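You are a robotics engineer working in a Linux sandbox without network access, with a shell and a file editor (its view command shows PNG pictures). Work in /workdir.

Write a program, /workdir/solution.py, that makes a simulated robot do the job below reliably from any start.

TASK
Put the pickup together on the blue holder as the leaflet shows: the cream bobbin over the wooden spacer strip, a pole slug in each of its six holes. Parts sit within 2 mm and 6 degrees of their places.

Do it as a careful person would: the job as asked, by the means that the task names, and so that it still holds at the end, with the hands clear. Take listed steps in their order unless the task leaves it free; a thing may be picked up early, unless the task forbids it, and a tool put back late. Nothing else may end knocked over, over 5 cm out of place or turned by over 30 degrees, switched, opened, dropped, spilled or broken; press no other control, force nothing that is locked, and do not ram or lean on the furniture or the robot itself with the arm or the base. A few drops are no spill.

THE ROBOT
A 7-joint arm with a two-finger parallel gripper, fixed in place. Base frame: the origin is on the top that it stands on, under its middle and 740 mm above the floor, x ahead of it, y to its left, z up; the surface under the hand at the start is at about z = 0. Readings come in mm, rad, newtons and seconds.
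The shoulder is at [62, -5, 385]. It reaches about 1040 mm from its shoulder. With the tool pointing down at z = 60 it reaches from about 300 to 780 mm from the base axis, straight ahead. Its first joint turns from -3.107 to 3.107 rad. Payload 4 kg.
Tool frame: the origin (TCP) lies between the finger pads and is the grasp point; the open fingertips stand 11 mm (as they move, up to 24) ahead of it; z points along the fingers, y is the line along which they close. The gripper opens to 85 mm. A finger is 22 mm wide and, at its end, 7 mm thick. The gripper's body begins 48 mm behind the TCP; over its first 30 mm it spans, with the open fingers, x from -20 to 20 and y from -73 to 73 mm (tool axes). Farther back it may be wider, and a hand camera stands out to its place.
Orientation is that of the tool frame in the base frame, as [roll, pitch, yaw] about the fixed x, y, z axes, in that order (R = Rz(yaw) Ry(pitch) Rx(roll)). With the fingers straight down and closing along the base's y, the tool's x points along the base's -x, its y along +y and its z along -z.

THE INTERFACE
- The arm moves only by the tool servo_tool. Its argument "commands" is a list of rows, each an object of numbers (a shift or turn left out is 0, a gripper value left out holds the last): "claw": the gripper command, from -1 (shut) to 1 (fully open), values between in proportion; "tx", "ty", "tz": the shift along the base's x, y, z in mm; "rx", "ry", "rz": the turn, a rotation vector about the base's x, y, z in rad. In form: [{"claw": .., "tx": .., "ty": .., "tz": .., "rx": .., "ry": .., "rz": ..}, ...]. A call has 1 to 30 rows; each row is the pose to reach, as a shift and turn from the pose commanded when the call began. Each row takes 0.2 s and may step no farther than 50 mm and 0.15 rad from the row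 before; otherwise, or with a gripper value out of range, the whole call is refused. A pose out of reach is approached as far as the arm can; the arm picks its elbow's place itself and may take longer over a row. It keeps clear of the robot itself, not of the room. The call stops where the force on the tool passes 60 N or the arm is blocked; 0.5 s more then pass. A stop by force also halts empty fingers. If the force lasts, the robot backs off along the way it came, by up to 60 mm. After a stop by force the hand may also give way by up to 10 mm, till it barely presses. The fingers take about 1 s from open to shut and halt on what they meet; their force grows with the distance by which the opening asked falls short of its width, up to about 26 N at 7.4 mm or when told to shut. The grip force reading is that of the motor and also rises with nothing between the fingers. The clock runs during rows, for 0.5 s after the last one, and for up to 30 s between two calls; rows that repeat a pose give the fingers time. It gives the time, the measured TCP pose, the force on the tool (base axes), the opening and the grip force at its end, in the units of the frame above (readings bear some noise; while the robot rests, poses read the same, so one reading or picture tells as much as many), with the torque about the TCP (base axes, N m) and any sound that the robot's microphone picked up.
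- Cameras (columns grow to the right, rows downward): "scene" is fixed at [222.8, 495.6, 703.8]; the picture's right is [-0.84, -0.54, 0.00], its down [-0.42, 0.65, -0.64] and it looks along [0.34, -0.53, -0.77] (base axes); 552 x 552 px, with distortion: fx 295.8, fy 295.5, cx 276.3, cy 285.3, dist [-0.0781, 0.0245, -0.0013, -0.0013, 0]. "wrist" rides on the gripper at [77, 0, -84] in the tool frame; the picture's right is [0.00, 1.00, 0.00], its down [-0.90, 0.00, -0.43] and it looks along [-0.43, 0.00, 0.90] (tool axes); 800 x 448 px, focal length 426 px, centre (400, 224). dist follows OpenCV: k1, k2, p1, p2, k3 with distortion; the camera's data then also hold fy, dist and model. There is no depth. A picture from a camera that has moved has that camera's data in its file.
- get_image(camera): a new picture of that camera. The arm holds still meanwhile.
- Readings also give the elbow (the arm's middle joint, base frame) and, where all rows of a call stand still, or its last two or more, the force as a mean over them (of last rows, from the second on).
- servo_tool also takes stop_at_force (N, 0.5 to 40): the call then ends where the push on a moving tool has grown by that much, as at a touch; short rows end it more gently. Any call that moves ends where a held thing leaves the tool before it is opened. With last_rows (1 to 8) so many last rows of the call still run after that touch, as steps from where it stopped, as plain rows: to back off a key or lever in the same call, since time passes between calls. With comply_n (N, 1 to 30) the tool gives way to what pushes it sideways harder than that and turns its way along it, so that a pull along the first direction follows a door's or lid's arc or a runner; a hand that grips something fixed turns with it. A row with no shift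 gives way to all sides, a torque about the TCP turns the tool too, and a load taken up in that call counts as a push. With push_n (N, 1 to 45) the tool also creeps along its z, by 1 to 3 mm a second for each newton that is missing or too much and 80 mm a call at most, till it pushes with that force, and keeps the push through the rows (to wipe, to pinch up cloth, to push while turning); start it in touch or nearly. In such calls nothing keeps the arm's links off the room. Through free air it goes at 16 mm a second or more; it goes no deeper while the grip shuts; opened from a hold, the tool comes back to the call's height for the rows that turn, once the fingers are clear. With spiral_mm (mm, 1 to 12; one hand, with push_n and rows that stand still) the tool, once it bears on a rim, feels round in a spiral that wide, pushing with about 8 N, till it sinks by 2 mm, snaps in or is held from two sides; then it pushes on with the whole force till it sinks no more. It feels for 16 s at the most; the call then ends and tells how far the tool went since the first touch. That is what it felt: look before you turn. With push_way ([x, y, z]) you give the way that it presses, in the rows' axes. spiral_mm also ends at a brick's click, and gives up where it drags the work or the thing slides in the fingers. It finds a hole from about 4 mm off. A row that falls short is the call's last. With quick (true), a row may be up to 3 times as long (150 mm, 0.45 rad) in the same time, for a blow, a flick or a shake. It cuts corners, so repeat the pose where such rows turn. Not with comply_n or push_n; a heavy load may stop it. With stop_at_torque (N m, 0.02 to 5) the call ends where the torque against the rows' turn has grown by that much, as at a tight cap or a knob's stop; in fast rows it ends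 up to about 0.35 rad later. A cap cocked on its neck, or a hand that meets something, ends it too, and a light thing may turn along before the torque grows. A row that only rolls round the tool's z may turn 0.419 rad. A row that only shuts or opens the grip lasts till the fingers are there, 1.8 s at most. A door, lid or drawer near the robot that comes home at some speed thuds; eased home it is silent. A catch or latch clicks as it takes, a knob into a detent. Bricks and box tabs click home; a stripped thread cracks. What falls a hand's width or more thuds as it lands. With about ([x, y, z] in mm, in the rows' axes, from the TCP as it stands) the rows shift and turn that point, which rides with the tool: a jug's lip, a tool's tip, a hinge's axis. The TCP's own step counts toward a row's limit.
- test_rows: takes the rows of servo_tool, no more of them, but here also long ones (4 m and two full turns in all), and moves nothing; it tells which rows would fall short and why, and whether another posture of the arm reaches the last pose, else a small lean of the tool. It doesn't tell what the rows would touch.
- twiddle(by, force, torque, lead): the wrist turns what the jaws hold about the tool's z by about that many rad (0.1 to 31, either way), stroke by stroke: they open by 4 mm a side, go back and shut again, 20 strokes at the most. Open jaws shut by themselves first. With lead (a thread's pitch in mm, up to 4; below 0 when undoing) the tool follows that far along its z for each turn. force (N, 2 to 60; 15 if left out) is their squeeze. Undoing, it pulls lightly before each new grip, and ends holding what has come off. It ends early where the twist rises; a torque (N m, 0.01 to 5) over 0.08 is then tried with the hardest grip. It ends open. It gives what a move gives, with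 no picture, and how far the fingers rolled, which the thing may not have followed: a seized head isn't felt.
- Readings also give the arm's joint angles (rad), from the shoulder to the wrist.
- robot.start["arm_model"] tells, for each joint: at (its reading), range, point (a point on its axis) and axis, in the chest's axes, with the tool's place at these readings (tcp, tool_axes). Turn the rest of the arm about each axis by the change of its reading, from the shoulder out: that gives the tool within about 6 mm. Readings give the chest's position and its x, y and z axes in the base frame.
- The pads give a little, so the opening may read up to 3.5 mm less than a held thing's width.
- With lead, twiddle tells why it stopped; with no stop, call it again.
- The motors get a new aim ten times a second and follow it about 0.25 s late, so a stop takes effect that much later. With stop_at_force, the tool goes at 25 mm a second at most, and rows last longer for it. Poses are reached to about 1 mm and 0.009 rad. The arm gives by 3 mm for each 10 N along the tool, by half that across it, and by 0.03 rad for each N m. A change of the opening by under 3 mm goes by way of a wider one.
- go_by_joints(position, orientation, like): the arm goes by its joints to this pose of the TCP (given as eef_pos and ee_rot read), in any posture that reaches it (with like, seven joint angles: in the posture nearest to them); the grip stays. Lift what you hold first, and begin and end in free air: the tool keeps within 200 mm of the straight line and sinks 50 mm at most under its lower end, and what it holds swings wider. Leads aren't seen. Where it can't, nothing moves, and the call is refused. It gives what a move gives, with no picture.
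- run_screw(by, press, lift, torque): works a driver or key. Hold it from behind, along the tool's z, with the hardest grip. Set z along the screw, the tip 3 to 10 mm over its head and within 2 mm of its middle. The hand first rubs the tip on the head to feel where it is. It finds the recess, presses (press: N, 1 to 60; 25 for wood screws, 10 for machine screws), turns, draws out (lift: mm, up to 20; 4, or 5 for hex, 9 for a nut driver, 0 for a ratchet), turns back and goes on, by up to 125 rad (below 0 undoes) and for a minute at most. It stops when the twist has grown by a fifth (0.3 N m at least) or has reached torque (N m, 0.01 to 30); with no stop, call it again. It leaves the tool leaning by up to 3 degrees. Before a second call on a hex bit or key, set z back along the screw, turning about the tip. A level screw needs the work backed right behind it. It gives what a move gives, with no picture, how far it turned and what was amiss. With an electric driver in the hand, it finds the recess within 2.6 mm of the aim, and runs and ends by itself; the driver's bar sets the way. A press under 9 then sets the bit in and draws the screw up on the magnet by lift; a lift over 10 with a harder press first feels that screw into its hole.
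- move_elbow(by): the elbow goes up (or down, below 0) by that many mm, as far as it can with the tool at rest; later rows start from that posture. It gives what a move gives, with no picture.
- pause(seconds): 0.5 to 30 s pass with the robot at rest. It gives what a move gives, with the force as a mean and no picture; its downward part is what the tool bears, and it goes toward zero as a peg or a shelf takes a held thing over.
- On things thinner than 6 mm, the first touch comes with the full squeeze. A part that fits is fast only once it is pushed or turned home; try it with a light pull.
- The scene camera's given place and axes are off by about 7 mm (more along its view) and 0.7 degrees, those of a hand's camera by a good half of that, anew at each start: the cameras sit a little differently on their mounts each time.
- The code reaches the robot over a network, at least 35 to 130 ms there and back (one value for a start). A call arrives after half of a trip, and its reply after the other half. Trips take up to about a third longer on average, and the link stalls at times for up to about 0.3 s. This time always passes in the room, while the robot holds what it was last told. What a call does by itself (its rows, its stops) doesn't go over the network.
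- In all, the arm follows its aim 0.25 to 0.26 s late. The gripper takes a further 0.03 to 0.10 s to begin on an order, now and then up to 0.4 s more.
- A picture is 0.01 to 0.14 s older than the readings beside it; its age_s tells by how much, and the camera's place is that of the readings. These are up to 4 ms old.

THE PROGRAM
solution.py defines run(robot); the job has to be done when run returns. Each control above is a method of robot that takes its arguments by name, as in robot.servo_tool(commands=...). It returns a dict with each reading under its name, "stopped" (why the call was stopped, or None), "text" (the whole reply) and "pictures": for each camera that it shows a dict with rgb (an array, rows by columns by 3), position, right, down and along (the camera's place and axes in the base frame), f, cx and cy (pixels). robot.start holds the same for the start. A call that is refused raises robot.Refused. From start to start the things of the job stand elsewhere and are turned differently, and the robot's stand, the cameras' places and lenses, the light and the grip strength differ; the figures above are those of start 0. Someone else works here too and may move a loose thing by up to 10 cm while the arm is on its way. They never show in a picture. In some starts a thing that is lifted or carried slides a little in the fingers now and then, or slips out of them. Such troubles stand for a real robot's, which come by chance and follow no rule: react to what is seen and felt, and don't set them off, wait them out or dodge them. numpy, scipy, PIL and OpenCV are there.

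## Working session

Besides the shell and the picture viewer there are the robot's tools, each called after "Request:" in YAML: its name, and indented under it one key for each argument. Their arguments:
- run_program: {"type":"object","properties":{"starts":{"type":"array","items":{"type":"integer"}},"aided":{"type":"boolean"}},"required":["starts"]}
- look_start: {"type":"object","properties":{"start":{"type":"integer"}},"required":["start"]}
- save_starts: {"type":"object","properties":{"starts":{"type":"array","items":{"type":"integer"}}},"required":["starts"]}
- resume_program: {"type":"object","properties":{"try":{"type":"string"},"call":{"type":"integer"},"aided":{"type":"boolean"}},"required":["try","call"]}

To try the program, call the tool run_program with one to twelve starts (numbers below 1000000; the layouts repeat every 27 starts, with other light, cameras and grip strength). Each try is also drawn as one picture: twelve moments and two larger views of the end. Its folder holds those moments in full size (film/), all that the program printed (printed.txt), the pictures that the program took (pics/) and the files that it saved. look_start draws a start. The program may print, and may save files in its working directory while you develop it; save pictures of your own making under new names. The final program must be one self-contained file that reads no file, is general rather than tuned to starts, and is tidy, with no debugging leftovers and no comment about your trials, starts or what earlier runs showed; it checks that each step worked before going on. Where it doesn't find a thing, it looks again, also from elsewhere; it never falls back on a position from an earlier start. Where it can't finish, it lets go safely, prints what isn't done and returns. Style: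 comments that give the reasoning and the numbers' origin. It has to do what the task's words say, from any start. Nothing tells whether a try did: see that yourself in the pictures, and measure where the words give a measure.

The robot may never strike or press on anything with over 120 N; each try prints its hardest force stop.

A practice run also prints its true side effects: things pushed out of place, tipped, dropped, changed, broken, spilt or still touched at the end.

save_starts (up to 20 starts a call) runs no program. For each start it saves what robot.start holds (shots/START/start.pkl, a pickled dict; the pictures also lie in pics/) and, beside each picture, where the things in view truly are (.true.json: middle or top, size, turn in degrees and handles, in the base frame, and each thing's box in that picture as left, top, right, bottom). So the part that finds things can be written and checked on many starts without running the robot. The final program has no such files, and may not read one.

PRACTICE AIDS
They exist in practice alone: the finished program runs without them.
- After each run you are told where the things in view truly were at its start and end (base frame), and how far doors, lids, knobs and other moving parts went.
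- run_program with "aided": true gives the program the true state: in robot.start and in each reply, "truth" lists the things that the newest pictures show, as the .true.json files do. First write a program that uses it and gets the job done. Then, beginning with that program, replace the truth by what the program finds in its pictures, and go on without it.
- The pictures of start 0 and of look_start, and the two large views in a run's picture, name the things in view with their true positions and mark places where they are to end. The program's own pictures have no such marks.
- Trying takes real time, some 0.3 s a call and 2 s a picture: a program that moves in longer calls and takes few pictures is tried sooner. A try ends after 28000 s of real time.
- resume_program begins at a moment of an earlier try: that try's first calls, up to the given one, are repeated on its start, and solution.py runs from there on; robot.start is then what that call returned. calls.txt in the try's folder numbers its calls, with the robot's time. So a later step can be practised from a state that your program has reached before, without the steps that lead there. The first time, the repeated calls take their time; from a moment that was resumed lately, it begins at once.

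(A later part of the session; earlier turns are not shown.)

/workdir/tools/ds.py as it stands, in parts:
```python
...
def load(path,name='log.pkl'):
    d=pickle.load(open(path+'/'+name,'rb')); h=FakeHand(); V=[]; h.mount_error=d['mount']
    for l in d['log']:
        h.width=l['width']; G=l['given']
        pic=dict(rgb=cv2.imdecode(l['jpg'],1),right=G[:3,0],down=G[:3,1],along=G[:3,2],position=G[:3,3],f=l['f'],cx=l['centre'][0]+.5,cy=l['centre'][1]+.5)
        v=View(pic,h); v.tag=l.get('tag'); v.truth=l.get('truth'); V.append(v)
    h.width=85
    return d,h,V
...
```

```bash
cd /workdir; cat src/g_bench.py src/h_holder.py src/i_terrain.py
```

```text
# ---------------------------------------------------------------------------------------------
# The workplace, and moves that keep clear of it.
# ---------------------------------------------------------------------------------------------

# Spheres round the hand and the wrist, outlined from the scene camera: tool's x, y, z, radius.
BODY = np.array([(0, 50, -50, 26), (0, -50, -50, 26), (81, 0, -97, 28), (0, 0, -110, 45),
                 (-50, 0, -105, 28), (56, 30, -150, 25), (56, -30, -150, 25), (0, 0, -180, 48),
                 (0, 0, -260, 50), (0, 0, -320, 55)], float)
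STAND = Shape().box((-125, 125), (-115, 230), (0, 105))   # the plate that the arm stands on
# The leaflet leans back by 150 mm over its height. Before its foot is seen, it may be anywhere
# off the board's left end.
EASEL = Shape().prism([(-3, 0), (165, 0), (165, 270), (140, 270)], -450, 2)
ANY_EASEL = Shape().box((-720, -225), (-125, 125), (-10, 262))
BACK = Shape().box((-900, 900), (520, 1500), (-10, 1500))   # two more easels, and the wall
CRUISE = 62.0   # over the tallest things about: the guitar (45 mm), the finished pickup (53 mm)
HIGH = 310.0    # over the easels, which are 265 mm tall


class Views:
    """The tool's turns and the places in the picture from which a view is chosen."""

    turns = np.repeat([0, 0.3, -0.3, 0.7, -0.7, 1.2, -1.2, 1.8, -1.8, 2.5, -2.5, np.pi], 33)
    tilts = np.tile([(0, 0)] + [(size * np.cos(k * np.pi / 4), size * np.sin(k * np.pi / 4))
                                for size in (0.12, 0.25, 0.38, 0.52) for k in range(8)], (12, 1))
    axes = np.array([tool_turn(turn, tilt) for turn, tilt in zip(turns, tilts)])
    # Pixels from the middle; the upper part of the picture is the one the fingers leave free.
    pixels = np.array([(u, v) for u in range(-210, 211, 70) for v in (-100, -40, 20)])


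class Bench:
    """What is known of the workplace, and the ways to move and look about in it."""

    def __init__(self, robot):
        self.hand = Hand(robot)
        self.holder = None
        self.tall = [(STAND, np.eye(4))]

    def fingertips(self, T, width=None):
        width = self.hand.width if width is None else width
        return apply(T, [(x, s * (width / 2 + 7), tip_ahead(width)) for x in (-11, 11)
                         for s in (1, -1)])

    def lowest(self, T):
        return min(self.fingertips(T)[:, 2].min(), (apply(T, BODY[:, :3])[:, 2] - BODY[:, 3]).min())

    def room(self, T, width=None):
        """The gap between the hand at T and the tall things."""
        points = np.vstack([apply(T, BODY[:, :3]), self.fingertips(T, width)])
        radii = np.r_[BODY[:, 3], np.full(4, 6)]
        return min((shape.distance(apply(inv(place), points)) - radii).min()
                   for shape, place in self.tall)

    def route(self, T, floor, laps):
        """The rows of the shortest way to T that crosses over the floor height, or None."""
        here = self.hand.pose
        least = min(12, self.room(here) - 1, self.room(T) - 1)
        detours = [[]]
        if self.holder is not None:
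            over = apply(self.holder, [40, 40, 130])
            detours += [[pose(over, end[:3, :3]) for end in (here, T)]]
        for height in (floor, floor + 60, HIGH):
            for detour in detours:
                stops = [shifted(stop, max(0, height - self.lowest(stop)) * UP)
                         for stop in (here, *detour, T)]
                stops, poses = [here, *stops, T], []
                for k, (A, B) in enumerate(zip(stops, stops[1:])):
                    turning = k == len(stops) // 2 - 1
                    if np.abs(A - B).max() > 0.01 or turning and laps:
                        poses += way(A, B, laps=laps * turning)
                if all(self.room(P) >= least and reachable(P, 1) for P in poses):
                    return poses
        return None

    def travel(self, T, floor=CRUISE):
        """Goes to T through free air, turning the way round that the last joint allows."""
        hand, limit = self.hand, np.pi + 0.2   # the elbow makes up for a little
        for attempt in range(4):
            spin = hand.spin_at(T)
            poses = self.route(T, floor, -int(np.sign(spin)) * (abs(spin) > limit))
            if poses is None:
                raise Setback("there is no free way")
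            if not poses or hand.follow(poses):
                return
            if hand.stopped:
                raise Setback(hand.stopped)
            if abs(hand.joints[6]) > 3 and limit > 3:
                limit = 3
            elif attempt < 2:
                self.untwist()
        raise Setback("the arm can't get there")

    def untwist(self):
        """The wrist swings wide as it flips back, so that this is done high over the holder."""
        place = self.hand.pose[:3, 3] if self.holder is None else self.holder[:3, 3]
        T = pose([*place[:2], HIGH + 50], tool_turn(yaw_and_tilt(self.hand.pose)[0]))
        poses = self.route(T, CRUISE, 0)
        if poses is not None and (not poses or self.hand.follow(poses)):
            self.hand.untwist()

    def look_at(self, point, far, sight, yaw=None, pixel=None, floor=CRUISE):
        """Takes a picture of a point, as nearly as may be along the wanted line of sight.

        yaw and pixel: the tool's yaw and the point's place in the picture, where they matter.
        """
        hand = self.hand
        firm = yaw is not None
        axes = rot_z(yaw if firm else yaw_and_tilt(hand.pose)[0]) @ Views.axes
        rays = unit(np.c_[Views.pixels, np.full(len(Views.pixels), 426)])
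        sights = np.einsum("aij,bj->abi", axes, rays @ CAMERA[:3, :3].T)
        aside = np.linalg.norm(Views.pixels - (pixel or (0, -40)), axis=1)
        cost = (3 * np.arccos(np.clip(sights @ unit(sight), -1, 1))
                + (np.abs(Views.turns) * (0.6 if firm else 0.25)
                   + 1.2 * np.linalg.norm(Views.tilts, axis=1))[:, None]
                + aside / (60 if pixel else 700))
        farther = np.array([0, 25, 60, 110])
        cost = cost[..., None] + farther / 90
        tried = 0
        for index in np.argsort(cost, axis=None)[:4000]:
            a, b, c = np.unravel_index(index, cost.shape)
            T = pose(point - sights[a, b] * (far + farther[c]) - axes[a] @ CAMERA[:3, 3], axes[a])
            if (abs(spin_of(T)) < 2.7 and self.lowest(T) > floor - 8 and reachable(T)
                    and self.room(T) > 15):
                try:
                    self.travel(T, min(floor, self.lowest(T)))
                    return hand.look()
                except Setback:
                    tried += 1
                    if tried == 3:
                        break
        return None

    def yaw_for(self, point, spin):
        """The tool's yaw over a point, for an angle of the last joint."""
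        return spin + np.arctan2(point[1], point[0] - SHOULDER[0]) - np.pi


def slanted(direction, angle):
    """A line of sight that leans from straight down toward a compass direction."""
    return np.array([np.sin(angle) * np.cos(direction), np.sin(angle) * np.sin(direction),
                     -np.cos(angle)])


# ---------------------------------------------------------------------------------------------
# Finding the holder, and calibrating the hand camera on it.
# ---------------------------------------------------------------------------------------------

def blobs(mask, least):
    """The pixels (column, row) of each connected patch of a mask that has at least so many."""
    labels, _ = ndimage.label(mask)
    for label, box in enumerate(ndimage.find_objects(labels), 1):
        rows, columns = np.nonzero(labels[box] == label)
        if len(rows) >= least:
            yield np.c_[columns + box[1].start, rows + box[0].start]


def on_level(eye, rays, z):
    """Where rays from an eye meet the height z."""
    return eye + rays * ((z - eye[2]) / np.minimum(rays[..., 2:], -0.05))


def bluish(rgb, glare=False):
    """Blue paint; unlike the teal guitar, it has less green than blue. Glare bleaches it to grey,
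    while wood keeps under 0.8 of blue to its red."""
    red, green, blue = np.moveaxis(cv2.blur(rgb.astype(np.float32), (3, 3)) + 5, 2, 0)
    if glare:
        return (blue > 0.92 * red) & (blue > 0.96 * green)
    return (blue > 1.12 * red) & (blue > 1.04 * green)


def frame_of(points):
    """Middle, length, width and direction of the least rectangle round points, from above."""
    middle, (a, b), angle = cv2.minAreaRect(points[:, :2].astype(np.float32))
    return np.array(middle), max(a, b), min(a, b), np.radians(angle + 90 * (b > a))


def blue_places(picture):
    """Where the scene camera shows blue on the bench, the likeliest for the holder first."""
    axes = np.array([picture["right"], picture["down"], picture["along"]], float)
    places = []
    for pixels in (*blobs(bluish(picture["rgb"]), 60), *blobs(bluish(picture["rgb"], True), 60)):
        local = np.c_[(pixels - [picture["cx"], picture["cy"]]) / picture["f"],
                      np.ones(len(pixels))]
        points = on_level(np.array(picture["position"], float), unit(local @ axes), 20)
        middle, length, width, _ = frame_of(points)
        new = all(np.linalg.norm(middle - place[:2]) > 60 for _, place in places)
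        ahead = middle[0] > 200 and np.linalg.norm(middle) < 750
        if new and ahead and 60 < length < 150 and 35 < width < 95:
            places.append((abs(length - 112) + abs(width - 60), np.r_[middle, 20]))
    return [place for _, place in sorted(places, key=lambda p: p[0])]


def holder_in(view):
    """The holder's pose if a picture shows it, with the brown rack on its +x side."""
    eye, best = view.camera[:3, 3], (0.3, None)
    for pixels in (*blobs(bluish(view.rgb), 600), *blobs(bluish(view.rgb, True), 600)):
        middle, length, width, angle = frame_of(on_level(eye, view.rays(pixels), 20))
        if not (95 < length < 140 and 50 < width < 90):
            continue
        for turn in (angle, angle + np.pi):
            T = fit(HOLDER, pose([*middle, BOARD_TOP], rot_z(turn)), [view], (10, 8, 6, 4, 3, 2),
                    spread=[20, 20, 3, 0.005, 0.005, 0.2])
            rack, _ = view.project(apply(T, [(x, y, 4) for x in (95, 120, 160, 185)
                                             for y in (-65, -35, -5)]))
            board, _ = view.project(apply(T, [(-x, -y, 0) for x in (75, 95, 140, 185)
                                              for y in (-40, 0, 45)]))
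            if min(view.inside(rack).sum(), view.inside(board).sum()) < 4:
                continue
            rack, board = (np.median(sample(view.image, p[view.inside(p)]), 0)
                           for p in (rack, board))
            # The rack is brown: much darker than the board, and unlike the fingers not grey.
            if rack[1] < 0.75 * board[1] and rack[0] > 1.1 * rack[2]:
                best = max(best, (match(HOLDER, T, [view]), T), key=lambda b: b[0])
    return best[1]


def find_holder(bench, scene):
    """Looks from high up at whatever is blue, and round the place where the hand began.

    The walls aren't known yet, so that the hand goes nowhere else. Turning the camera over a
    place shows all within 400 mm of it.
    """
    hand = bench.hand
    places = blue_places(scene)[:2] + [hand.pose[:3, 3] * [1, 1, 0]]
    for spins in ((1.5, 0.3), (-0.9, -2.1, 2.4)):
        for place in places:
            for spin in spins:
                yaw = bench.yaw_for(place, spin * np.sign(hand.robot.start["joint angles"][6]))
                view = bench.look_at(place, 440, slanted(yaw, 0.15), yaw, (0, -40), HIGH)
                T = holder_in(view) if view else None
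                if T is not None:
                    return pose([*T[:2, 3], BOARD_TOP], rot_z(heading(T)))
    raise Setback("the blue holder was not found")


def calibrate_on_holder(bench, views, reaches):
    # The holder stands level, and its height is known from the touch.
    bench.holder = calibrate(bench.hand, HOLDER, bench.holder, views, reaches,
                             [20, 20, 0.02, 1e-4, 1e-4, 0.1])


def measure_holder(bench):
    """Pictures from all round, near and far, tell the mount's error; a touch tells the height."""
    hand, side = bench.hand, np.sign(bench.hand.joints[6])
    top, views = apply(bench.holder, [0, 0, HOLDER_TOP]), []
    for spin, far, slant, pixel in ((2.3, 300, 0.1, (-210, -100)), (1.4, 185, 0.0, (140, -40)),
                                    (0.5, 200, 0.6, (-140, -40)), (-0.5, 300, 0.1, (210, -100)),
                                    (-1.4, 185, 0.0, (-140, -40)), (-2.3, 190, 0.55, (70, -40))):
        yaw = bench.yaw_for(top, side * spin)
        views += filter(None, [bench.look_at(top, far, slanted(yaw, slant), yaw, pixel)])
    calibrate_on_holder(bench, views, (24, 20, 16, 12, 8, 6, 4, 3, 2, 2))
    hand.grip(0)
    yaw = min((heading(bench.holder) + k * np.pi / 2 for k in range(4)),
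              key=lambda y: abs(wrap(y - bench.yaw_for(top, -side * 1.7))))
    bench.travel(pose(apply(bench.holder, [0, 0, HOLDER_TOP + tip_ahead(0) + 8]), tool_turn(yaw)))
    if not hand.feel(-16 * UP):
        raise Setback("the holder's top was not felt")
    bench.holder[2, 3] = hand.look().tool[2, 3] - tip_ahead(0) - HOLDER_TOP
    hand.go(shifted(hand.pose, 40 * UP))
    hand.grip(OPEN)
    calibrate_on_holder(bench, views, (4, 3, 2, 2, 1.5, 1.5))
    return views


def survey(bench, wide=False):
    """Pictures of the board and a hand's width round it, each place from several sides."""
    side, views = np.sign(bench.hand.joints[6]), []
    lanes = ((145, 1.7, 1), (35, 0, -1), (-75, -1.7, 1))
    xs = (-205, -110, -15, 80, 175, 270)
    if wide:
        lanes = ((240, 1.7, 1), (135, 0.6, -1), (30, -0.6, 1), (-75, -1.7, -1))
        xs = (-250, -160, -65, 30, 125, 220, 320)
    for y, spin, sense in lanes:
        for x in xs[::sense]:
            point = apply(bench.holder, [x, y, 0])
            yaw = bench.yaw_for(point, side * spin)
            views.append(bench.look_at(point, 245, slanted(yaw, 0.15), yaw, (0, -40)))
    return [view for view in views if view]


def look_round(bench, place, radius):
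    """Pictures of a place and of what is within a radius of it and a little more."""
    start = yaw_and_tilt(bench.hand.pose)[0]
    views = [bench.look_at(place + rot_z(start + k * np.pi / 3) @ [radius, 0, 0], 240,
                           slanted(start, 0.15)) for k in range(6)]
    return [view for view in views if view]


# ---------------------------------------------------------------------------------------------
# A height map of the bench, in the holder's frame, for the fingers to find their way down.
# ---------------------------------------------------------------------------------------------

FRONT_EDGE = -134.0   # of the bench, in the holder's y; beyond it the pictures show the floor


def tints(image):
    """Red over green, green over blue, and green, as logarithms: shade leaves the first two."""
    red, green, blue = np.moveaxis(np.log(image + 0.03), -1, 0)
    return np.stack([red - green, green - blue, green], -1)


def within(values, low, high, soft):
    """1 between low and high, falling to 0 at soft beyond them."""
    return np.clip(1 + np.minimum(values - low, high - values) / soft, 0, 1)


def gather(views, image_of, points):
    """Sums images of the views at points; gives the sums and how many views show each point."""
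    total, seen = np.zeros((2, *points.shape[:-1]), np.float32)
    for view in views:
        pixels, shown = view.shows(points)
        if shown.any():
            total[shown] += sample(image_of(view), pixels[shown])
            seen += shown
    return total, seen


class Terrain:
    """Knows the board by its model, and other things by where no bare bench is to be seen."""

    CORNER, SIZE = np.array([-340, -200]), (520, 760)   # cells of 1 mm: rows along y, columns x
    LEVELS = np.array([1.5, 4, 7, 10, 14, 18, 23, 30, 38, 46])

    def __init__(self, holder, views):
        self.holder = holder
        self.ground, self.clutter = np.zeros((2, *self.SIZE), np.float32)
        rows, columns = np.mgrid[:self.SIZE[0]:2, :self.SIZE[1]:2]
        self.grid = apply(holder, np.dstack([columns, rows, 0 * rows]) + [*self.CORNER, 0])
        self.build_ground([])
        self.on_bench = rows + self.CORNER[1] > FRONT_EDGE
        # Most of the board is bare, so that the median there is the tint of wood in this light.
        board = apply(holder, [(x, y, 0) for x in range(-200, 80, 10) for y in range(-85, 90, 10)])
        seen = [(view, view.project(board)[0]) for view in views]
        self.wood = np.median(np.vstack([tints(sample(view.image, pixels[view.inside(pixels)]))
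                                         for view, pixels in seen]), 0)
        self.carve(views, holder[:3, 3], 600)

    def build_ground(self, parts):
        """The ground is what is fixed: bench, board, holder and the parts seated on it."""
        self.ground[:] = 0
        for solid in [(BOARD, self.holder), (HOLDER, self.holder)] + [
                part.solid for part in parts if part.seated]:
            self.stamp(self.ground, *solid)
        self.grid[..., 2] = self.ground[::2, ::2]

    def gap_under(self, shape, T):
        """How far a level thing's underside is over the ground that would bear it."""
        points = apply(T, shape.skin)
        points = points[points[:, 2] < points[:, 2].min() + 0.5]
        return points[:, 2].min() - np.percentile(self.read(self.ground, points), 90)

    def cells(self, points):
        return apply(inv(self.holder), points)[..., :2] - self.CORNER

    def read(self, heights, points):
        return sample(heights, self.cells(points))

    def outline(self, points, grow=0.0):
        """The cells under the convex hull of points."""
        mask = np.zeros(self.SIZE, np.uint8)
        hull = cv2.convexHull(np.round(16 * self.cells(points)).astype(np.int32))
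        cv2.fillConvexPoly(mask, hull, 1, shift=4)
        if grow:
            cv2.polylines(mask, [hull], True, 1, int(2 * grow), shift=4)
        return mask > 0

    def stamp(self, heights, shape, T):
        for corners in shape.prisms:
            corners = apply(T, corners)
            under = self.outline(corners)
            heights[under] = np.maximum(heights[under], corners[:, 2].max())

    def tinted(self, view):
        """The picture's tints, as they differ from the wood's."""
        return tints(cv2.GaussianBlur(view.image, (0, 0), 0.8)) - self.wood.astype(np.float32)

    def over_bench(self, view, columns=None, rows=None):
        """False for the pixels (of all, if none are given) that look past the bench's edge."""
        edge = apply(self.holder, [(x, FRONT_EDGE + 1, -BOARD_TOP) for x in (100, 0)])
        normal = np.cross(*(edge - view.eye)) @ view.camera[:3, :3]
        if columns is None:
            rows, columns = np.ogrid[:view.size[1], :view.size[0]]
        return (normal[0] * (columns - view.centre[0]) + normal[1] * (rows - view.centre[1])
                + normal[2] * view.f > 0)

    def around(self, T, parts):
        """The things that may hide something at T."""
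        return [(BOARD, self.holder), (HOLDER, self.holder)] + [
            part.solid for part in parts if np.linalg.norm(part.middle - T[:3, 3]) < 90]

    def bare(self, view):
        """For each pixel, from 0 to 1, how surely it shows wood, the flat mailer or the floor."""
        if view.bare is None:
            red, yellow, light = np.moveaxis(self.tinted(view), 2, 0)
            # Where the red channel is near its limit, it tells too little red.
            red = np.where(view.image[..., 0] > 0.9, np.maximum(red, 0), red)
            wood = (within(red, -0.04, 0.1, 0.03) * within(yellow, -0.06, 0.16, 0.04)
                    * within(light, -0.9, 1, 0.2))
            mailer = within(red, -0.7, -0.48, 0.06) * within(yellow, -0.06, 0.05, 0.03)
            view.bare = np.max([wood, mailer, ~self.over_bench(view)], 0).astype(np.float32)
        return view.bare

    def carve(self, views, middle, radius):
        """A point in the air is free if some picture shows bare ground behind it.

        A thing stands on the ground, so that its height is that of the lowest free point.
        """
        # The rack and the holder are not of wood, and only parts lie on them.
        todo = ((np.linalg.norm(self.grid[..., :2] - middle[:2], axis=2) < radius)
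                & (self.grid[..., 2] < self.holder[2, 3] + 1) & self.on_bench)
        heights = np.full(todo.shape, np.nan, np.float32)
        for level in self.LEVELS:
            air = self.grid[todo] + level * UP
            free, seen = gather(views, self.bare, air)
            free = free > np.minimum(1.2, 0.35 * seen)
            if level == self.LEVELS[0]:
                heights[todo] = np.where(free, 0, np.where(seen >= 2, air[:, 2], np.nan))
                todo[todo] = ~free & (seen >= 2)
            else:
                heights[todo] = air[:, 2]
                todo[todo] = ~free
        heights = np.where(np.isnan(heights), self.clutter[::2, ::2], heights)
        # Shiny things mirror the wood here and there, which leaves holes in them.
        self.clutter = ndimage.grey_closing(heights, 3).repeat(2, 0).repeat(2, 1)

    def clear(self, part):
        """Forgets what was seen where a part lay."""
        self.clutter[self.outline(apply(part.pose, part.kind.shape.skin), 2.5)] = 0

    def easel(self):
        """The leaflet's easel as a shape and its pose, from its white foot; None if not seen."""
        # Parts that touch it are narrower than the opening.
        foot = ndimage.binary_opening(self.clutter[:, :135] > 0, np.ones((41, 21)))
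        labels, _ = ndimage.label(foot)
        rows, columns = np.nonzero(labels == (labels[-self.CORNER[1], 15] or -1))
        if len(rows) < 2000:
            return None
        corner = self.CORNER + [columns.max(), rows.min()]
        return EASEL, self.holder @ pose([*corner, -BOARD_TOP], np.roll(np.eye(3), 1, 0))
```

```bash
cd /workdir; cat src/a_geom.py src/b_shape.py src/c_view.py src/d_fit.py; cat tools/mk.sh tools/spy.py tools/dev_run.py tools/lg.sh tools/ed.py
```

```text
from contextlib import suppress
from functools import cached_property

import cv2
import numpy as np
from scipy import ndimage
from scipy.spatial.transform import Rotation

UP = np.array([0.0, 0.0, 1.0])


# ---------------------------------------------------------------------------------------------
# Poses are 4 x 4 matrices in mm.
# ---------------------------------------------------------------------------------------------

def pose(place=(0, 0, 0), turn=None):
    T = np.eye(4)
    T[:3, 3] = place
    if turn is not None:
        T[:3, :3] = turn
    return T


def rot(vector):
    return Rotation.from_rotvec(np.asarray(vector, float)).as_matrix()


def rotvec(R):
    return Rotation.from_matrix(R[:3, :3]).as_rotvec()


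def rot_x(angle):
    return rot([angle, 0, 0])


def rot_y(angle):
    return rot([0, angle, 0])


def rot_z(angle):
    return rot([0, 0, angle])


def inv(T):
    return pose(-T[:3, :3].T @ T[:3, 3], T[:3, :3].T)


def apply(T, points):
    return np.asarray(points, float) @ T[:3, :3].T + T[:3, 3]


def nudge(T, step):
    """T shifted by step[:3] and turned by step[3:], both in its own axes."""
    return T @ pose(step[:3], rot(step[3:]))


def offset(A, B):
    """The step for which nudge(A, step) is B."""
    D = inv(A) @ B
    return np.r_[D[:3, 3], rotvec(D)]


def unit(v):
    v = np.asarray(v, float)
    return v / (np.linalg.norm(v, axis=-1, keepdims=True) + 1e-12)


def wrap(angle):
    return (angle + np.pi) % (2 * np.pi) - np.pi


def swing(a, b):
    """The least turn that takes the direction a to the direction b."""
    axis = np.cross(a, b)
    return rot(unit(axis) * np.arctan2(np.linalg.norm(axis), np.dot(a, b)))


def heading(T):
    return np.arctan2(T[1, 0], T[0, 0])


def lean(T):
    """Angle between a thing's own z and the vertical."""
    return np.arccos(np.clip(T[2, 2], -1, 1))


# ---------------------------------------------------------------------------------------------
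# Shapes: wire models whose edges are matched with the edges in the pictures.
# ---------------------------------------------------------------------------------------------

class Shape:
    """A thing made of upright prisms. It knows its edges and what its solids hide."""

    PLANES = 14  # every solid is kept as this many half spaces, so that all are tested at once

    def __init__(self, spacing=2.0):
        self.spacing = spacing
        self.edges = np.zeros((0, 14))  # point, tangent, both faces' normals, weight, wall height
        self.rounds = []                # upright round walls, whose outline depends on the view
        self.solids = np.zeros((0, self.PLANES, 4))
        self.prisms = []                # the corners of each solid

    def _edge(self, points, tangents, normal_a, normal_b, weight, height):
        columns = np.broadcast_arrays(points, tangents, normal_a, normal_b)
        rows = np.c_[np.hstack(columns), np.tile([weight, height], (len(points), 1))]
        self.edges = np.vstack([self.edges, rows])

    def _line(self, a, b, normal_a, normal_b, weight, height):
        a, b = np.asarray(a, float), np.asarray(b, float)
        count = int(np.linalg.norm(b - a) / self.spacing + 0.73)
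        if count and weight:
            share = (np.arange(count)[:, None] + 0.5) / count
            self._edge(a + share * (b - a), unit(b - a), np.asarray(normal_a, float),
                       np.asarray(normal_b, float), weight, height)

    def _arc(self, x, y, z, radius, start, span, face, weight, height):
        count = max(10, int(radius * span / self.spacing + 0.73))
        angle = start + span * (np.arange(count) + 0.5) / count
        out = np.c_[np.cos(angle), np.sin(angle), 0 * angle]
        if weight:
            self._edge([x, y, z] + radius * out, np.cross(UP, out), face * UP,
                       out if height else face * UP, weight, height)

    def prism(self, outline, z0, z1):
        """A solid without edges; outline: the corners of a convex polygon, anticlockwise."""
        outline = np.asarray(outline, float)
        normals = unit((np.roll(outline, -1, 0) - outline) @ [[0, -1], [1, 0]])
        planes = np.c_[normals, np.zeros(len(normals)), (normals * outline).sum(1)]
        planes = np.vstack([planes, [0, 0, -1, -z0]] + [[0, 0, 1, z1]] * self.PLANES)
        self.solids = np.concatenate([self.solids, planes[None, :self.PLANES]])
        self.prisms.append(np.array([(x, y, z) for z in (z0, z1) for x, y in outline]))
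        return self

    @cached_property
    def skin(self):
        """Points about 1 mm apart along the edges of the solids."""
        lines = []
        for corners in self.prisms:
            low, high = np.split(corners, 2)
            for a, b in zip(np.vstack([low, high, low]),
                            np.vstack([np.roll(low, 1, 0), np.roll(high, 1, 0), high])):
                lines.append(np.linspace(a, b, int(np.linalg.norm(b - a)) + 1, endpoint=False))
        return np.vstack(lines)

    def box(self, xs, ys, zs, top=1.0, foot=1.0):
        (x0, x1), (y0, y1), (z0, z1) = sorted(xs), sorted(ys), zs
        outline = [(x0, y0), (x1, y0), (x1, y1), (x0, y1)]
        walls = [(0, -1, 0), (1, 0, 0), (0, 1, 0), (-1, 0, 0)]
        for k in range(4):
            a, b = outline[k], outline[(k + 1) % 4]
            self._line((*a, z1), (*b, z1), UP, walls[k], top, z1 - z0)
            self._line((*a, z0), (*b, z0), -UP, walls[k], foot, z1 - z0)
            self._line((*a, z0), (*a, z1), walls[k - 1], walls[k], foot, z1 - z0)
        self.prism(outline, z0, z1)
        return self

    def stadium(self, half, radius, zs, top=1.0, foot=1.0, wall=0.0):
        """A bar with half round ends, whose middles lie at x = +-half."""
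        for z, face, weight in ((zs[1], 1, top), (zs[0], -1, foot)):
            for s in (1, -1):
                self._line((-half, s * radius, z), (half, s * radius, z), face * UP, (0, s, 0),
                           weight, zs[1] - zs[0])
                self._arc(s * half, 0, z, radius, -s * np.pi / 2, np.pi, face, weight,
                          zs[1] - zs[0])
        if wall:
            self.rounds += [(s * half, 0, radius, *zs, s, wall) for s in (1, -1)]
        angle = np.linspace(-np.pi / 2, np.pi / 2, 6)
        end = np.c_[half + radius * np.cos(angle), radius * np.sin(angle)]
        self.prism(np.vstack([end, -end]), *zs)
        return self

    def peg(self, x, y, radius, zs, wall=1.0):
        self.rounds.append((x, y, radius, *zs, 0, wall))
        angle = np.arange(8) * np.pi / 4
        self.prism(np.c_[x + radius * np.cos(angle), y + radius * np.sin(angle)], *zs)
        return self

    def ring(self, x, y, z, radius, face=1, weight=1.0, height=0.0):
        """A circle on a face that looks up (1) or down (-1): a hole's rim, or a peg's so high."""
        self._arc(x, y, z, radius, 0, 2 * np.pi, face, weight, height)
        return self

    def outline(self, eye, blur):
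        """Points, tangents and weights of the edges that an eye (given in own axes) sees.

        An edge inside the outline is left out where its wall looks narrower than the blur (mm):
        the search would take the wall's other edge for it.
        """
        points, tangents, normal_a, normal_b, weight, height = np.split(
            self.edges, [3, 6, 9, 12, 13], axis=1)
        to_eye = unit(eye - points)
        facing = np.c_[(normal_a * to_eye).sum(1), (normal_b * to_eye).sum(1)]
        inner = (facing.min(1) > 0) & (height[:, 0] > 0)
        seen = (facing.max(1) > 0) & ~(inner & (height[:, 0] * facing[:, 1] < blur))
        rows = [np.c_[points, tangents, weight][seen]]
        for x, y, radius, z0, z1, end, weight in self.rounds:
            far = np.hypot(eye[0] - x, eye[1] - y)
            if far < 1.5 * radius:
                continue
            count = max(2, int((z1 - z0) / min(self.spacing, 1.5) + 0.73))
            z = z0 + (z1 - z0) * (np.arange(count) + 0.5) / count
            for s in (1, -1):
                angle = np.arctan2(eye[1] - y, eye[0] - x) + s * np.arccos(radius / far)
                if end * np.cos(angle) >= 0:
                    row = np.tile([x + radius * np.cos(angle), y + radius * np.sin(angle), 0,
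                                   0, 0, 1, weight], (count, 1))
                    row[:, 2] = z
                    rows.append(row)
        rows = np.vstack(rows)
        rows = rows[~self.hides(rows[:, :3], eye)]
        return rows[:, :3], rows[:, 3:6], rows[:, 6]

    def hides(self, points, eye, grow=-0.1):
        """Whether a solid, grown by so much, lies between each point and the eye (own axes)."""
        normals, limits = self.solids[..., :3], self.solids[..., 3] + grow
        room = limits - np.tensordot(points, normals, (1, 2))
        rate = room - (limits - normals @ eye)
        with np.errstate(divide="ignore", invalid="ignore"):
            at = room / rate
        enters = np.where(rate < 0, at, 0).max(2).clip(0)
        leaves = np.where(rate > 0, at, np.where((rate == 0) & (room < 0), -1, 1)).min(2)
        return (enters < leaves.clip(None, 1)).any(1)

    def distance(self, points):
        """About how far the points (own axes) lie outside the solids; below 0 inside."""
        beyond = np.tensordot(points, self.solids[..., :3], (1, 2)) - self.solids[..., 3]
        return beyond.max(2).min(1)


# ---------------------------------------------------------------------------------------------
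# Pictures of the hand camera, and the fit of a shape's pose to their edges.
# ---------------------------------------------------------------------------------------------

class View:
    """A picture of the hand camera. Its place is the given one times the mount's error."""

    def __init__(self, picture, hand):
        self.rgb = np.ascontiguousarray(picture["rgb"], np.uint8)
        axes = np.array([picture["right"], picture["down"], picture["along"]], float).T
        self.given = pose(picture["position"], Rotation.from_matrix(axes).as_matrix())
        self.f = picture["f"]
        self.centre = np.array([picture["cx"], picture["cy"]], float) - 0.5
        self.size = np.array(self.rgb.shape[1::-1])
        self.hand = hand
        self.width = hand.width
        self.fingers = gripper_shape(hand.width)
        self.bare = None

    @cached_property
    def image(self):
        return cv2.GaussianBlur(self.rgb.astype(np.float32) / 255, (0, 0), 0.6)

    @cached_property
    def unhidden(self):
        """1 where the fingers leave the picture free."""
        mask = np.ones(self.rgb.shape[:2], np.float32)
        for corners in self.fingers.prisms:
            hull = cv2.convexHull(self.project(apply(self.tool, corners))[0].astype(np.int32))
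            cv2.polylines(cv2.fillConvexPoly(mask, hull, 0), [hull], True, 0, 9)
        return mask

    @property
    def tool(self):
        """The tool's pose; steadier than the pose among the readings."""
        return self.given @ inv(CAMERA)

    @property
    def camera(self):
        return self.given @ self.hand.mount_error

    @property
    def eye(self):
        return self.camera[:3, 3]

    def project(self, points):
        """Pixels and depths of points of the base frame."""
        local = apply(inv(self.camera), points)
        depth = np.maximum(local[..., 2], 1e-3)
        return self.centre + self.f * local[..., :2] / depth[..., None], depth

    def inside(self, pixels, margin=2):
        return ((pixels > margin) & (pixels < self.size - 1 - margin)).all(-1)

    def shows(self, points):
        """Pixels of points, and whether each is in the picture and clear of the fingers."""
        pixels, depth = self.project(points)
        shown = self.inside(pixels) & (depth > 30)
        shown[shown] = sample(self.unhidden, pixels[shown]) > 0.5
        return pixels, shown

    def rays(self, pixels):
        local = np.c_[(np.atleast_2d(pixels) - self.centre) / self.f,
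                      np.ones(len(np.atleast_2d(pixels)))]
        return unit(local @ self.camera[:3, :3].T)


def sample(image, pixels):
    """Bilinear values of an image at pixels of any array shape."""
    flat = pixels.reshape(-1, 2).astype(np.float32)
    count = len(flat)
    flat = np.vstack([flat, np.zeros((-count % 1024, 2), np.float32)]).reshape(-1, 1024, 2)
    if not count:
        return np.zeros(pixels.shape[:-1] + image.shape[2:], image.dtype)
    values = cv2.remap(image, flat, None, cv2.INTER_LINEAR, borderMode=cv2.BORDER_REPLICATE)
    return values.reshape(-1, *image.shape[2:])[:count].reshape(pixels.shape[:-1] + image.shape[2:])


def edges_in_view(view, shape, T, others=(), reach=1.5):
    """The shape's visible edge points: own and camera coordinates, pixels, normals, weights."""
    camera = view.camera
    to_camera = inv(camera) @ T
    points, tangents, weights = shape.outline(inv(to_camera)[:3, 3],
                                              (reach + 3) * abs(to_camera[2, 3]) / view.f)
    local = apply(to_camera, points)
    depth = np.maximum(local[:, 2:], 1.0)
    pixels = view.centre + view.f * local[:, :2] / depth
    along = tangents @ to_camera[:3, :3].T
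    along = along[:, :2] - local[:, :2] / depth * along[:, 2:]
    # An edge that points at the camera is only a dot.
    keep = view.inside(pixels, 3) & (local[:, 2] > 30) & (np.linalg.norm(along, axis=1) > 0.2)
    for other, place in (*others, (view.fingers, view.tool)):
        keep[keep] = ~other.hides(apply(inv(place) @ T, points[keep]),
                                  apply(inv(place), camera[:3, 3]))
    normals = unit(along) @ [[0, 1], [-1, 0]]
    return points[keep], local[keep], pixels[keep], normals[keep], weights[keep]


def find_edges(view, pixels, normals, reach):
    """Looks along each normal for the colour step that is strong and near.

    Gives its distance in pixels and a weight from 0 (none) to 1 (a clear step).
    """
    steps = np.arange(-np.ceil(reach) - 1.5, np.ceil(reach) + 1.51, 0.5)
    line = pixels[:, None] + steps[:, None] * normals[:, None]
    aside = 0.8 * (normals @ [[0, 1], [-1, 0]])[:, None]
    colours = sum(sample(view.image, line + k * aside) for k in (-1, 0, 1)) / 3
    slope = np.linalg.norm(colours[:, 2:] - colours[:, :-2], axis=2)
    left, middle, right = slope[:, :-2], slope[:, 1:-1], slope[:, 2:]
    # Steps count in proportion to the light there; wood grain stays under about 0.04 a pixel.
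    contrast = middle / (colours[:, 2:-2].mean(2) + 0.2)
    clear = contrast ** 2 / (contrast ** 2 + 0.1 ** 2)
    merit = np.sqrt(clear * np.minimum(contrast, 0.5)) * np.exp(-(steps[2:-2] / reach) ** 2)
    merit[(middle < left) | (middle <= right)] = 0
    row, best = np.arange(len(pixels)), merit.argmax(1)
    left, middle, right = left[row, best], middle[row, best], right[row, best]
    fine = 0.25 * (right - left) / np.maximum(2 * middle - left - right, 1e-6)
    found = merit[row, best] > 0
    return np.where(found, steps[2:-2][best] + fine, 0), clear[row, best] * found


def edge_terms(view, shape, T, reach, others=()):
    """Misses (pixels), weights and their derivatives by a nudge of the thing and of the mount."""
    points, local, pixels, normals, weights = edges_in_view(view, shape, T, others, reach)
    miss, clear = find_edges(view, pixels, normals, reach)
    by_local = np.c_[normals, -(normals * local[:, :2]).sum(1) / local[:, 2]]
    by_local *= view.f / local[:, 2:]
    by_own = by_local @ (inv(view.camera) @ T)[:3, :3]
    return (miss, weights, clear, np.c_[by_own, np.cross(points, by_own)],
            -np.c_[by_local, np.cross(local, by_local)])


def fit(shape, T, views, reaches=(6, 4, 3, 2, 1.5, 1.5), others=(), prior=None, spread=None):
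    """Moves the pose T till the shape's edges lie on those of the pictures.

    reaches: how far (pixels) edges are looked for, round by round. prior and spread: a pose
    that is expected, and how far (mm and rad, own axes) the thing may be from it.
    """
    prior = T if prior is None else prior
    # Misses of neighbouring edge points go together, so that each counts as 1 pixel of error.
    pull = np.diag(1 / np.square(np.r_[10, 10, 10, 0.5, 0.5, 0.5] if spread is None else spread))
    for reach in reaches:
        normal, right = pull.copy(), pull @ offset(T, prior)
        for view in views:
            miss, weights, clear, by_thing, _ = edge_terms(view, shape, T, reach, others)
            weights = weights * clear / (1 + (miss / (0.35 * reach)) ** 2)
            normal += by_thing.T @ (by_thing * weights[:, None])
            right += by_thing.T @ (weights * miss)
        T = nudge(T, np.linalg.solve(normal, right))
    return T


def match(shape, T, views, others=(), least=12):
    """The share of the shape's edges, 0 to 1, that the pictures show where they should be."""
    found = total = 0.0
    for view in views:
        _, _, pixels, normals, weights = edges_in_view(view, shape, T, others)
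        miss, clear = find_edges(view, pixels, normals, 1.5)
        found += (weights * clear * np.exp(-(miss / 1.0) ** 2)).sum()
        total += weights.sum()
    return found / max(total, least)


def calibrate(hand, shape, T, views, reaches, spread):
    """Fits the camera's mount error together with the pose of a thing that stands still.

    The pictures have to come from several sides, since only a turn of the hand tells the two
    apart. The mount is off by about 4 mm and 0.007 rad.
    """
    prior = T
    pull = np.diag(1 / np.square(np.r_[spread, 4, 4, 4, 0.007, 0.007, 0.007]))
    for reach in reaches:
        normal = pull.copy()
        right = pull @ np.r_[offset(T, prior), offset(hand.mount_error, np.eye(4))]
        for view in views:
            miss, weights, clear, by_thing, by_mount = edge_terms(view, shape, T, reach)
            weights = weights * clear / (1 + (miss / (0.35 * reach)) ** 2)
            both = np.c_[by_thing, by_mount]
            normal += both.T @ (both * weights[:, None])
            right += both.T @ (weights * miss)
        step = np.linalg.solve(normal, right)
        T, hand.mount_error = nudge(T, step[:6]), nudge(hand.mount_error, step[6:])
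    return T
#!/bin/bash
# mk.sh [extra file] -> solution.py
cd /workdir; cat src/*.py $@ > solution.py; python3 -m py_compile solution.py

import pickle, time, traceback
np.set_printoptions(precision=2,suppress=True,linewidth=200)
class Spy:
    def __init__(s,robot): s.r=robot; s.truth={}; s.last={}; s.start=robot.start; s.Refused=robot.Refused; s.note(robot.start); s.calls=0
    def note(s,g):
        for t in g.get('truth',[]) or []:
            s.truth[(t['name'],tuple(t['centre']))]=t; s.last[t['name']]=t
        if 'truth' in g: s.now=g['truth']
        return g
    def __getattr__(s,k):
        f=getattr(s.r,k)
        def call(**a):
            s.calls+=1
            g=s.note(f(**a))
            if g.get('stopped') and 'stop_at_force' not in a: print('  STOP',s.calls,k,g['stopped'][:90],np.round(g['eef_pos']))
            if 'elbow' in g and g['elbow'][2]<330: print('  LOW ELBOW',s.calls,k,np.round(g['elbow']))
            return g
        return call
ALL=[]
_look=Hand.look
def _logged(self):
    v=_look(self); ALL.append(dict(jpg=cv2.imencode(".jpg",v.rgb,[cv2.IMWRITE_JPEG_QUALITY,98,cv2.IMWRITE_JPEG_SAMPLING_FACTOR,cv2.IMWRITE_JPEG_SAMPLING_FACTOR_444])[1],given=v.given,f=v.f,centre=v.centre,width=v.width,tag=self.robot.calls,truth=[t for t in getattr(self.robot,'now',[]) if any(k in t['name'] for k in ('slug','bobbin','magnet','spacer','baseplate'))])); return v
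Hand.look=_logged
def dump(bench,spy,name='log.pkl',**more):
    pickle.dump(dict(log=ALL,truth=list(spy.truth.values()),holder=bench.holder,mount=bench.hand.mount_error,**more),open(name,'wb'))

def f6(o): return f'{o[:3].round(2)} {np.degrees(o[3:]).round(1)}'
NAMES={'baseplate':('pickup baseplate',11),'spacer strip':('spacer strip',2),'magnet':('bar magnet',2),'black bobbin':('black bobbin',6.5),'cream bobbin':('cream bobbin',6),'pole slug':('pole slug',7)}
def dev_true(job,part,frame=np.eye(4)):
    name,z=NAMES[part.kind.name]; c=apply(part.pose,[0,0,z])
    L=[t for t in getattr(job.hand.robot,'now',[]) if t['name']==name]
    if not L: return 'T:none'
    t=min(L,key=lambda t:np.linalg.norm(t['centre']-c))
    return f"T:{((t['centre']-c)@frame[:3,:3]).round(1)} tilt {t['tilt']}"
def run(robot):
    robot=Spy(robot); job=Job(robot); t=time.time()
    out=open('out.txt','w')
    import builtins
    def pr(*a,**k):
        builtins.print(*a,file=out,flush=True)
        if a and not str(a[0]).startswith((' ','=','[')): builtins.print(*a)
    globals()['print']=pr
    try:
        job.build(); print('DONE',round(time.time()-t),'cpu',round(time.process_time()))
    except Exception: print(traceback.format_exc()[-600:])
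    finally: dump(job.bench,robot)
#!/bin/bash
# lg.sh run from-pattern lines
sed -n "/$2/,\$p" /workdir/runs/$1/out.txt | grep -v "^\[" | sed 's/pole slug/slug/; s/\[ */[/g; s/  */ /g; s/ *\]/]/g; s/np.float64//g; s/array//g; s/-0\. /0 /g; s/0\. /0 /g' | cut -c1-150 | head -${3:-60}
import glob
def sub(old,new,count=1):
    hits=[f for f in glob.glob('/workdir/src/*.py')+['/workdir/tools/spy.py','/workdir/tools/dev_run.py'] if old in open(f).read()]
    assert len(hits)==1,(len(hits),old)
    s=open(hits[0]).read(); assert s.count(old)==count,(s.count(old),old)
    open(hits[0],'w').write(s.replace(old,new))
def between(a,b,new):
    hits=[f for f in glob.glob('/workdir/src/*.py') if a in open(f).read()]
    assert len(hits)==1,(len(hits),a)
    s=open(hits[0]).read(); assert s.count(a)==1,a
    i=s.index(a); j=s.index(b,i) if b else len(s)
    open(hits[0],'w').write(s[:i]+new+s[j:])
```

```bash
cd /workdir; tools/lg.sh 027_start8 "== pole slug" 400 | grep -v "in hand\|base \|sighted\|shut\|grip" | head -70
```

```text
== slug call 464 t 490
 refit slug 0.55>0.59 moved [-0.4 0.5 -0.7] lean 0.0 T:[-0.2 -0.4 0.9] tilt 0
 plan cost 1.30 goal 0.0 w 4.8 open 13.8 tip [-6. 0 6.6] lift 6.1 lean 0
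 put (0, 0) [0.39 -0.32 11.06] True lift 6.1 [0.1, 0.4, 0.6]
 put (0, 0) [0.18 0.21 11.08] True lift 6.1 [0.8, -0.4, 0.0]
 put (0.7, 0) [-0.12 0.32 11.05] True lift 6.1 [0.4, -0.3, 0.6]
 put (-0.7, 0) [-0.15 0 10.36] True lift 6.1 [-0.1, 0.1, -0.3]
 put (0, 0.7) [0.04 -0.36 5.21] True lift 6.1 [-0.2, -0.1, 0.1]
== slug call 534 t 543
 refit slug 0.59>0.62 moved [-0.1 1.1 -0.] lean 0.0 T:[0.7 -0.8 -0.3] tilt 0
 miss [0.3 0.95 -0.01] [0 0 0.]
== slug call 541 t 548
 refit slug 0.55>0.53 moved [-0.1 0.9 -1.3] lean 0.0 T:[-0.8 -1.1 0.9] tilt 0
 plan cost 1.28 goal 0.0 w 4.8 open 13.8 tip [-6. 0 4.6] lift 8.1 lean 0
 put (0, 0) [-0.14 -0.48 10.64] True lift 8.1 [0.9, -0.4, 1.3]
 put (0, 0) [0.68 -0.01 11.22] True lift 8.1 [0.8, -0.1, 0.5]
 put (0.7, 0) [0.08 0.26 11.23] True lift 8.1 [0.4, 0.1, 1.0]
 put (-0.7, 0) [0.28 0.38 11.44] True lift 8.1 [-1.2, -0.7, 1.3]
 put (0, 0.7) [-0.24 -0.26 6.74] False lift 8.1 [-0.6, -0.4, 0.7]
== slug call 610 t 599
 refit slug 0.53>0.62 moved [0.2 0.8 0.] lean 0.0 T:[-0.1 0.4 -0.4] tilt 0
 miss [-0.19 0.57 0.03] [0 0 0.]
== slug call 617 t 604
 refit slug 0.55>0.60 moved [0.3 0.4 -0.4] lean 0.0 T:[-0.6 -0.3 0.3] tilt 0
 plan cost 1.28 goal 0.0 w 4.8 open 13.8 tip [-6. 0 4.6] lift 8.1 lean 0
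 put (0, 0) [-0.04 -0.06 11.42] True lift 8.1 [-0.3, -0.4, 0.6]
 put (0, 0) [-0.25 0.29 11.8] True lift 8.1 [-0.3, -0.3, 0.3]
 put (0.7, 0) [0.24 0.24 11.8] True lift 8.1 [0.0, -0.3, 0.2]
 put (-0.7, 0) [0.22 0.07 11.7] True lift 8.1 [0.1, 0.0, 1.5]
 put (0, 0.7) [0.07 0.19 11.35] True lift 8.1 [-1.1, 0.0, -0.1]
 put (0, -0.7) [0.18 -0.05 11.67] True lift 8.1 [0.4, 0.8, 2.0]
 put (1.4, 0) [0.22 0.7 11.59] True lift 8.1 [0.9, -0.1, 1.4]
 put (-1.4, 0) [0.58 0.32 11.87] True lift 8.1 [-0.3, 0.1, 0.3]
slug: it didn't go in
== slug call 721 t 685
 refit slug 0.60>0.64 moved [-0.1 0.2 -0.3] lean 0.0 T:[0.4 -0.2 0.3] tilt 0
 plan cost 1.30 goal 0.0 w 4.8 open 13.8 tip [-6. 0 4.6] lift 8.1 lean 0
 put (0, 0) [0.62 -0.01 11.79] True lift 8.1 [0.0, 0.2, 1.0]
 put (0, 0) [0.47 -0.3 11.69] True lift 8.1 [-0.7, 0.5, -0.1]
 put (0.7, 0) [0.7 0.21 11.88] True lift 8.1 [-0.3, -0.3, 0.3]
 put (-0.7, 0) [0.1 0.53 11.69] True lift 8.1 [-0.3, 0.1, -0.2]
 put (0, 0.7) [0.19 0.41 11.59] True lift 8.1 [0.1, -0.3, 1.4]
 put (0, -0.7) [0.35 0.62 11.59] True lift 8.1 [-0.6, -0.7, 0.9]
 put (1.4, 0) [-0.1 0.42 11.58] True lift 8.1 [-0.2, 0.4, -0.1]
 put (-1.4, 0) [0.64 -0.14 11.5] True lift 8.1 [-0.9, 0.3, 0.7]
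slug: it didn't go in
== slug call 826 t 764
 refit slug 0.64>0.45 moved [0.8 0.4 -0.2] lean 0.0 T:[-0.6 -0.2 0.3] tilt 0
 plan cost 1.31 goal 0.0 w 4.8 open 13.8 tip [-6. 0 4.6] lift 8.1 lean 0
 put (0, 0) [0.32 0.34 11.86] True lift 8.1 [-0.8, 0.8, -0.7]
 put (0, 0) [0.21 0.11 11.86] True lift 8.1 [-0.7, 0.0, 1.1]
 put (0.7, 0) [0.55 0.33 11.69] True lift 8.1 [-0.9, 0.2, 0.6]
 put (-0.7, 0) [0.09 0.2 11.84] True lift 8.1 [-0.7, 0.2, 0.5]
 put (0, 0.7) [-0.18 -0.14 7.04] True lift 8.1 [-0.4, 0.6, 0.3]
== slug call 897 t 822
 refit slug 0.45>0.69 moved [-0.3 0.4 0.] lean 0.0 T:[-0.7 -0.1 -0.4] tilt 0
 miss [0.32 0.12 0.04] [0 0 0.]
== slug call 904 t 827
 refit slug 0.54>0.57 moved [0.3 -0.1 -0.1] lean 0.0 T:[-0.5 -0.7 0.9] tilt 0
 plan cost 1.28 goal 0.0 w 4.8 open 13.8 tip [-6. 0 4.6] lift 8.1 lean 0
 put (0, 0) [-0.03 0.22 10.71] True lift 8.1 [0.6, 0.8, 1.3]
 put (0, 0) [0.21 0.13 10.79] True lift 8.1 [0.6, -0.8, 0.8]
 put (0.7, 0) [0.18 0.03 10.67] True lift 8.1 [0.5, -0.2, 0.7]
 put (-0.7, 0) [-0.24 0.04 10.9] True lift 8.1 [0.1, -0.6, 0.0]
 put (0, 0.7) [-0.24 -0.32 6.61] False lift 8.1 [-1.2, 0.1, -0.2]
== slug call 973 t 880
 refit slug 0.57>0.57 moved [-0.1 0.5 0.] lean 0.0 T:[0 -0.1 -0.4] tilt 0
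 miss [-0.16 0.44 0.02] [0 0 -0.]
== slug call 980 t 885
 refit slug 0.51>0.46 moved [-0.1 1.1 0.5] lean 0.0 T:[-1.1 -1.4 0.3] tilt 0
```

```bash
cd /workdir; tools/lg.sh 027_start8 "== pole slug" 44 | cut -c1-170; python3 - <<'E'
import pickle,numpy as np
np.set_printoptions(precision=3,suppress=True)
import glob
from scipy.spatial.transform import Rotation as R
for f in sorted(glob.glob('/workdir/runs/027*/log.pkl')):
    d=pickle.load(open(f,'rb')); m=d['mount']
    h=[t for t in d['truth'] if 'holder' in t['name']]
    print(f.split('/')[-2], m[:3,3], R.from_matrix(m[:3,:3]).as_rotvec(), d['holder'][:3,3], [t['centre'] for t in h][:1])
E
```

```text
== slug call 464 t 490
 refit slug 0.55>0.59 moved [-0.4 0.5 -0.7] lean 0.0 T:[-0.2 -0.4 0.9] tilt 0
 plan cost 1.30 goal 0.0 w 4.8 open 13.8 tip [-6. 0 6.6] lift 6.1 lean 0
 sighted 0.51 [-0.71 -0.5 0.] tool off [0.13 -0.05 -12.75]
 sighted 0.61 [0.14 -0.11 0.] tool off [-0.67 0.32 0.25]
 shut 4.5 [-0.4, 0.8, -0.3]
 grip 4.5 for 4.8
 in hand 0.25 [0 0.01 -0.] [0 0 -0.] | 0.00 [0 0.01 -0.] [0 0 -0.] T:[0.4 -0.1 -0.6] tilt 1
 base 0.73 [-1.06 -0.4 -0.] [0 0 0.1]
 in hand 0.41 [-0.02 0 0.] [0 0 0.] | 0.00 [-0.02 0 0.] [0 0 0.] T:[0 -0.7 -0.4] tilt 1
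 base 0.73 [-0.19 0.35 0.] [0 0 -0.]
 put (0, 0) [0.39 -0.32 11.06] True lift 6.1 [0.1, 0.4, 0.6]
 in hand 0.34 [0.02 0.02 -0.] [0 0 -0.] | 0.00 [0.02 0.02 -0.] [0 0 -0.] T:[-0.3 -0.4 -1.1] tilt 1
 base 0.71 [-0.22 -0.17 0.] [0 0 0.1]
 put (0, 0) [0.18 0.21 11.08] True lift 6.1 [0.8, -0.4, 0.0]
 in hand 0.35 [0.01 0.02 -0.] [0 0 -0.] | 0.00 [0.01 0.02 -0.] [0 0 -0.] T:[-0.5 0.3 -1.] tilt 0
 base 0.72 [0.06 -0.09 0.] [0 0 0.]
 put (0.7, 0) [-0.12 0.32 11.05] True lift 6.1 [0.4, -0.3, 0.6]
 in hand 0.37 [0 0.02 -0.] [0 0 0.] | 0.00 [0 0.02 -0.] [0 0 0.] T:[0.4 -0.3 -0.5] tilt 0
 base 0.69 [0.59 0.19 0.] [0 0 0.2]
 put (-0.7, 0) [-0.15 0 10.36] True lift 6.1 [-0.1, 0.1, -0.3]
 in hand 0.39 [0.01 0.01 -0.] [0 0 0.] | 0.00 [0.01 0.01 -0.] [0 0 0.] T:[-0.3 0.4 -1.1] tilt 0
 base 0.74 [0.12 -0.39 0.] [0 0 0.3]
 put (0, 0.7) [0.04 -0.36 5.21] True lift 6.1 [-0.2, -0.1, 0.1]
== slug call 534 t 543
 base 0.68 [-0.21 -0.83 -0.01] [0 0 0.4]
 refit slug 0.59>0.62 moved [-0.1 1.1 -0.] lean 0.0 T:[0.7 -0.8 -0.3] tilt 0
 miss [0.3 0.95 -0.01] [0 0 0.]
== slug call 541 t 548
 refit slug 0.55>0.53 moved [-0.1 0.9 -1.3] lean 0.0 T:[-0.8 -1.1 0.9] tilt 0
 plan cost 1.28 goal 0.0 w 4.8 open 13.8 tip [-6. 0 4.6] lift 8.1 lean 0
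 sighted 0.46 [-0.72 -0.15 0.] tool off [0.32 -0.08 -14.77]
 sighted 0.80 [-0.11 0.12 0.] tool off [-0.17 0.21 -0.36]
 shut 4.8 [-0.1, 0.0, 0.0]
 grip 4.8 for 4.8
 in hand 0.30 [-0.02 0.01 0.] [0 0 0.] | 0.00 [-0.02 0.01 0.] [0 0 0.] T:[-0.8 -0.1 -0.4] tilt 1
 base 0.76 [-0.12 0 0.] [0 0 -0.1]
 in hand 0.40 [-0.02 0.01 0.] [0 0 0.] | 0.00 [-0.02 0.01 0.] [0 0 0.] T:[-0.4 -0.4 -0.3] tilt 1
 base 0.72 [-0.1 0.15 -0.] [0 0 -0.]
 put (0, 0) [-0.14 -0.48 10.64] True lift 8.1 [0.9, -0.4, 1.3]
 in hand 0.35 [-0.02 0.02 0.] [0 0 0.] | 0.00 [-0.02 0.02 0.] [0 0 0.] T:[-0.7 0 -0.4] tilt 1
 base 0.73 [0.02 -0.08 0.] [0 0 -0.]
 put (0, 0) [0.68 -0.01 11.22] True lift 8.1 [0.8, -0.1, 0.5]
 in hand 0.37 [-0.01 0 0.] [0 0 0.] | 0.00 [-0.01 0 0.] [0 0 0.] T:[-0.7 -0.3 -0.1] tilt 1
027_start1 [-0.414  0.424  3.979] [-0.006 -0.007 -0.003] [470.174 395.227   8.616] [[470.0, 395.0, 20.0]]
027_start15 [-0.561 -4.802  0.958] [ 0.002 -0.004 -0.   ] [469.93  395.029   8.721] [[470.0, 395.0, 20.0]]
027_start19 [-2.324  1.53   5.371] [-0.001 -0.007 -0.001] [470.059 394.91    8.456] [[470.0, 395.0, 20.0]]
027_start22 [ 0.175 -0.828  8.485] [-0.002 -0.003  0.006] [470.15  395.048   8.72 ] [[470.0, 395.0, 20.0]]
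027_start3 [ 4.837  1.19  -8.011] [ 0.001  0.009 -0.004] [519.825 394.791   8.564] [[520.0, 395.0, 20.0]]
027_start4 [ 3.017 -0.531  1.639] [ 0.001  0.003 -0.   ] [470.26   88.731   8.619] [[470.0, 89.0, 20.0]]
027_start5 [-0.442 -1.89  -4.159] [ 0.004 -0.006  0.   ] [470.027 395.326   8.635] [[470.0, 395.0, 20.0]]
027_start8 [-0.292 -1.253 -7.846] [-0.002 -0.005 -0.001] [470.642 395.204   8.402] [[470.0, 395.0, 20.0]]
027_start9 [ 0.976 -1.148 -1.134] [ 0.001 -0.003  0.006] [611.738 -52.644   8.603] [[612.0, -53.0, 20.0]]
```

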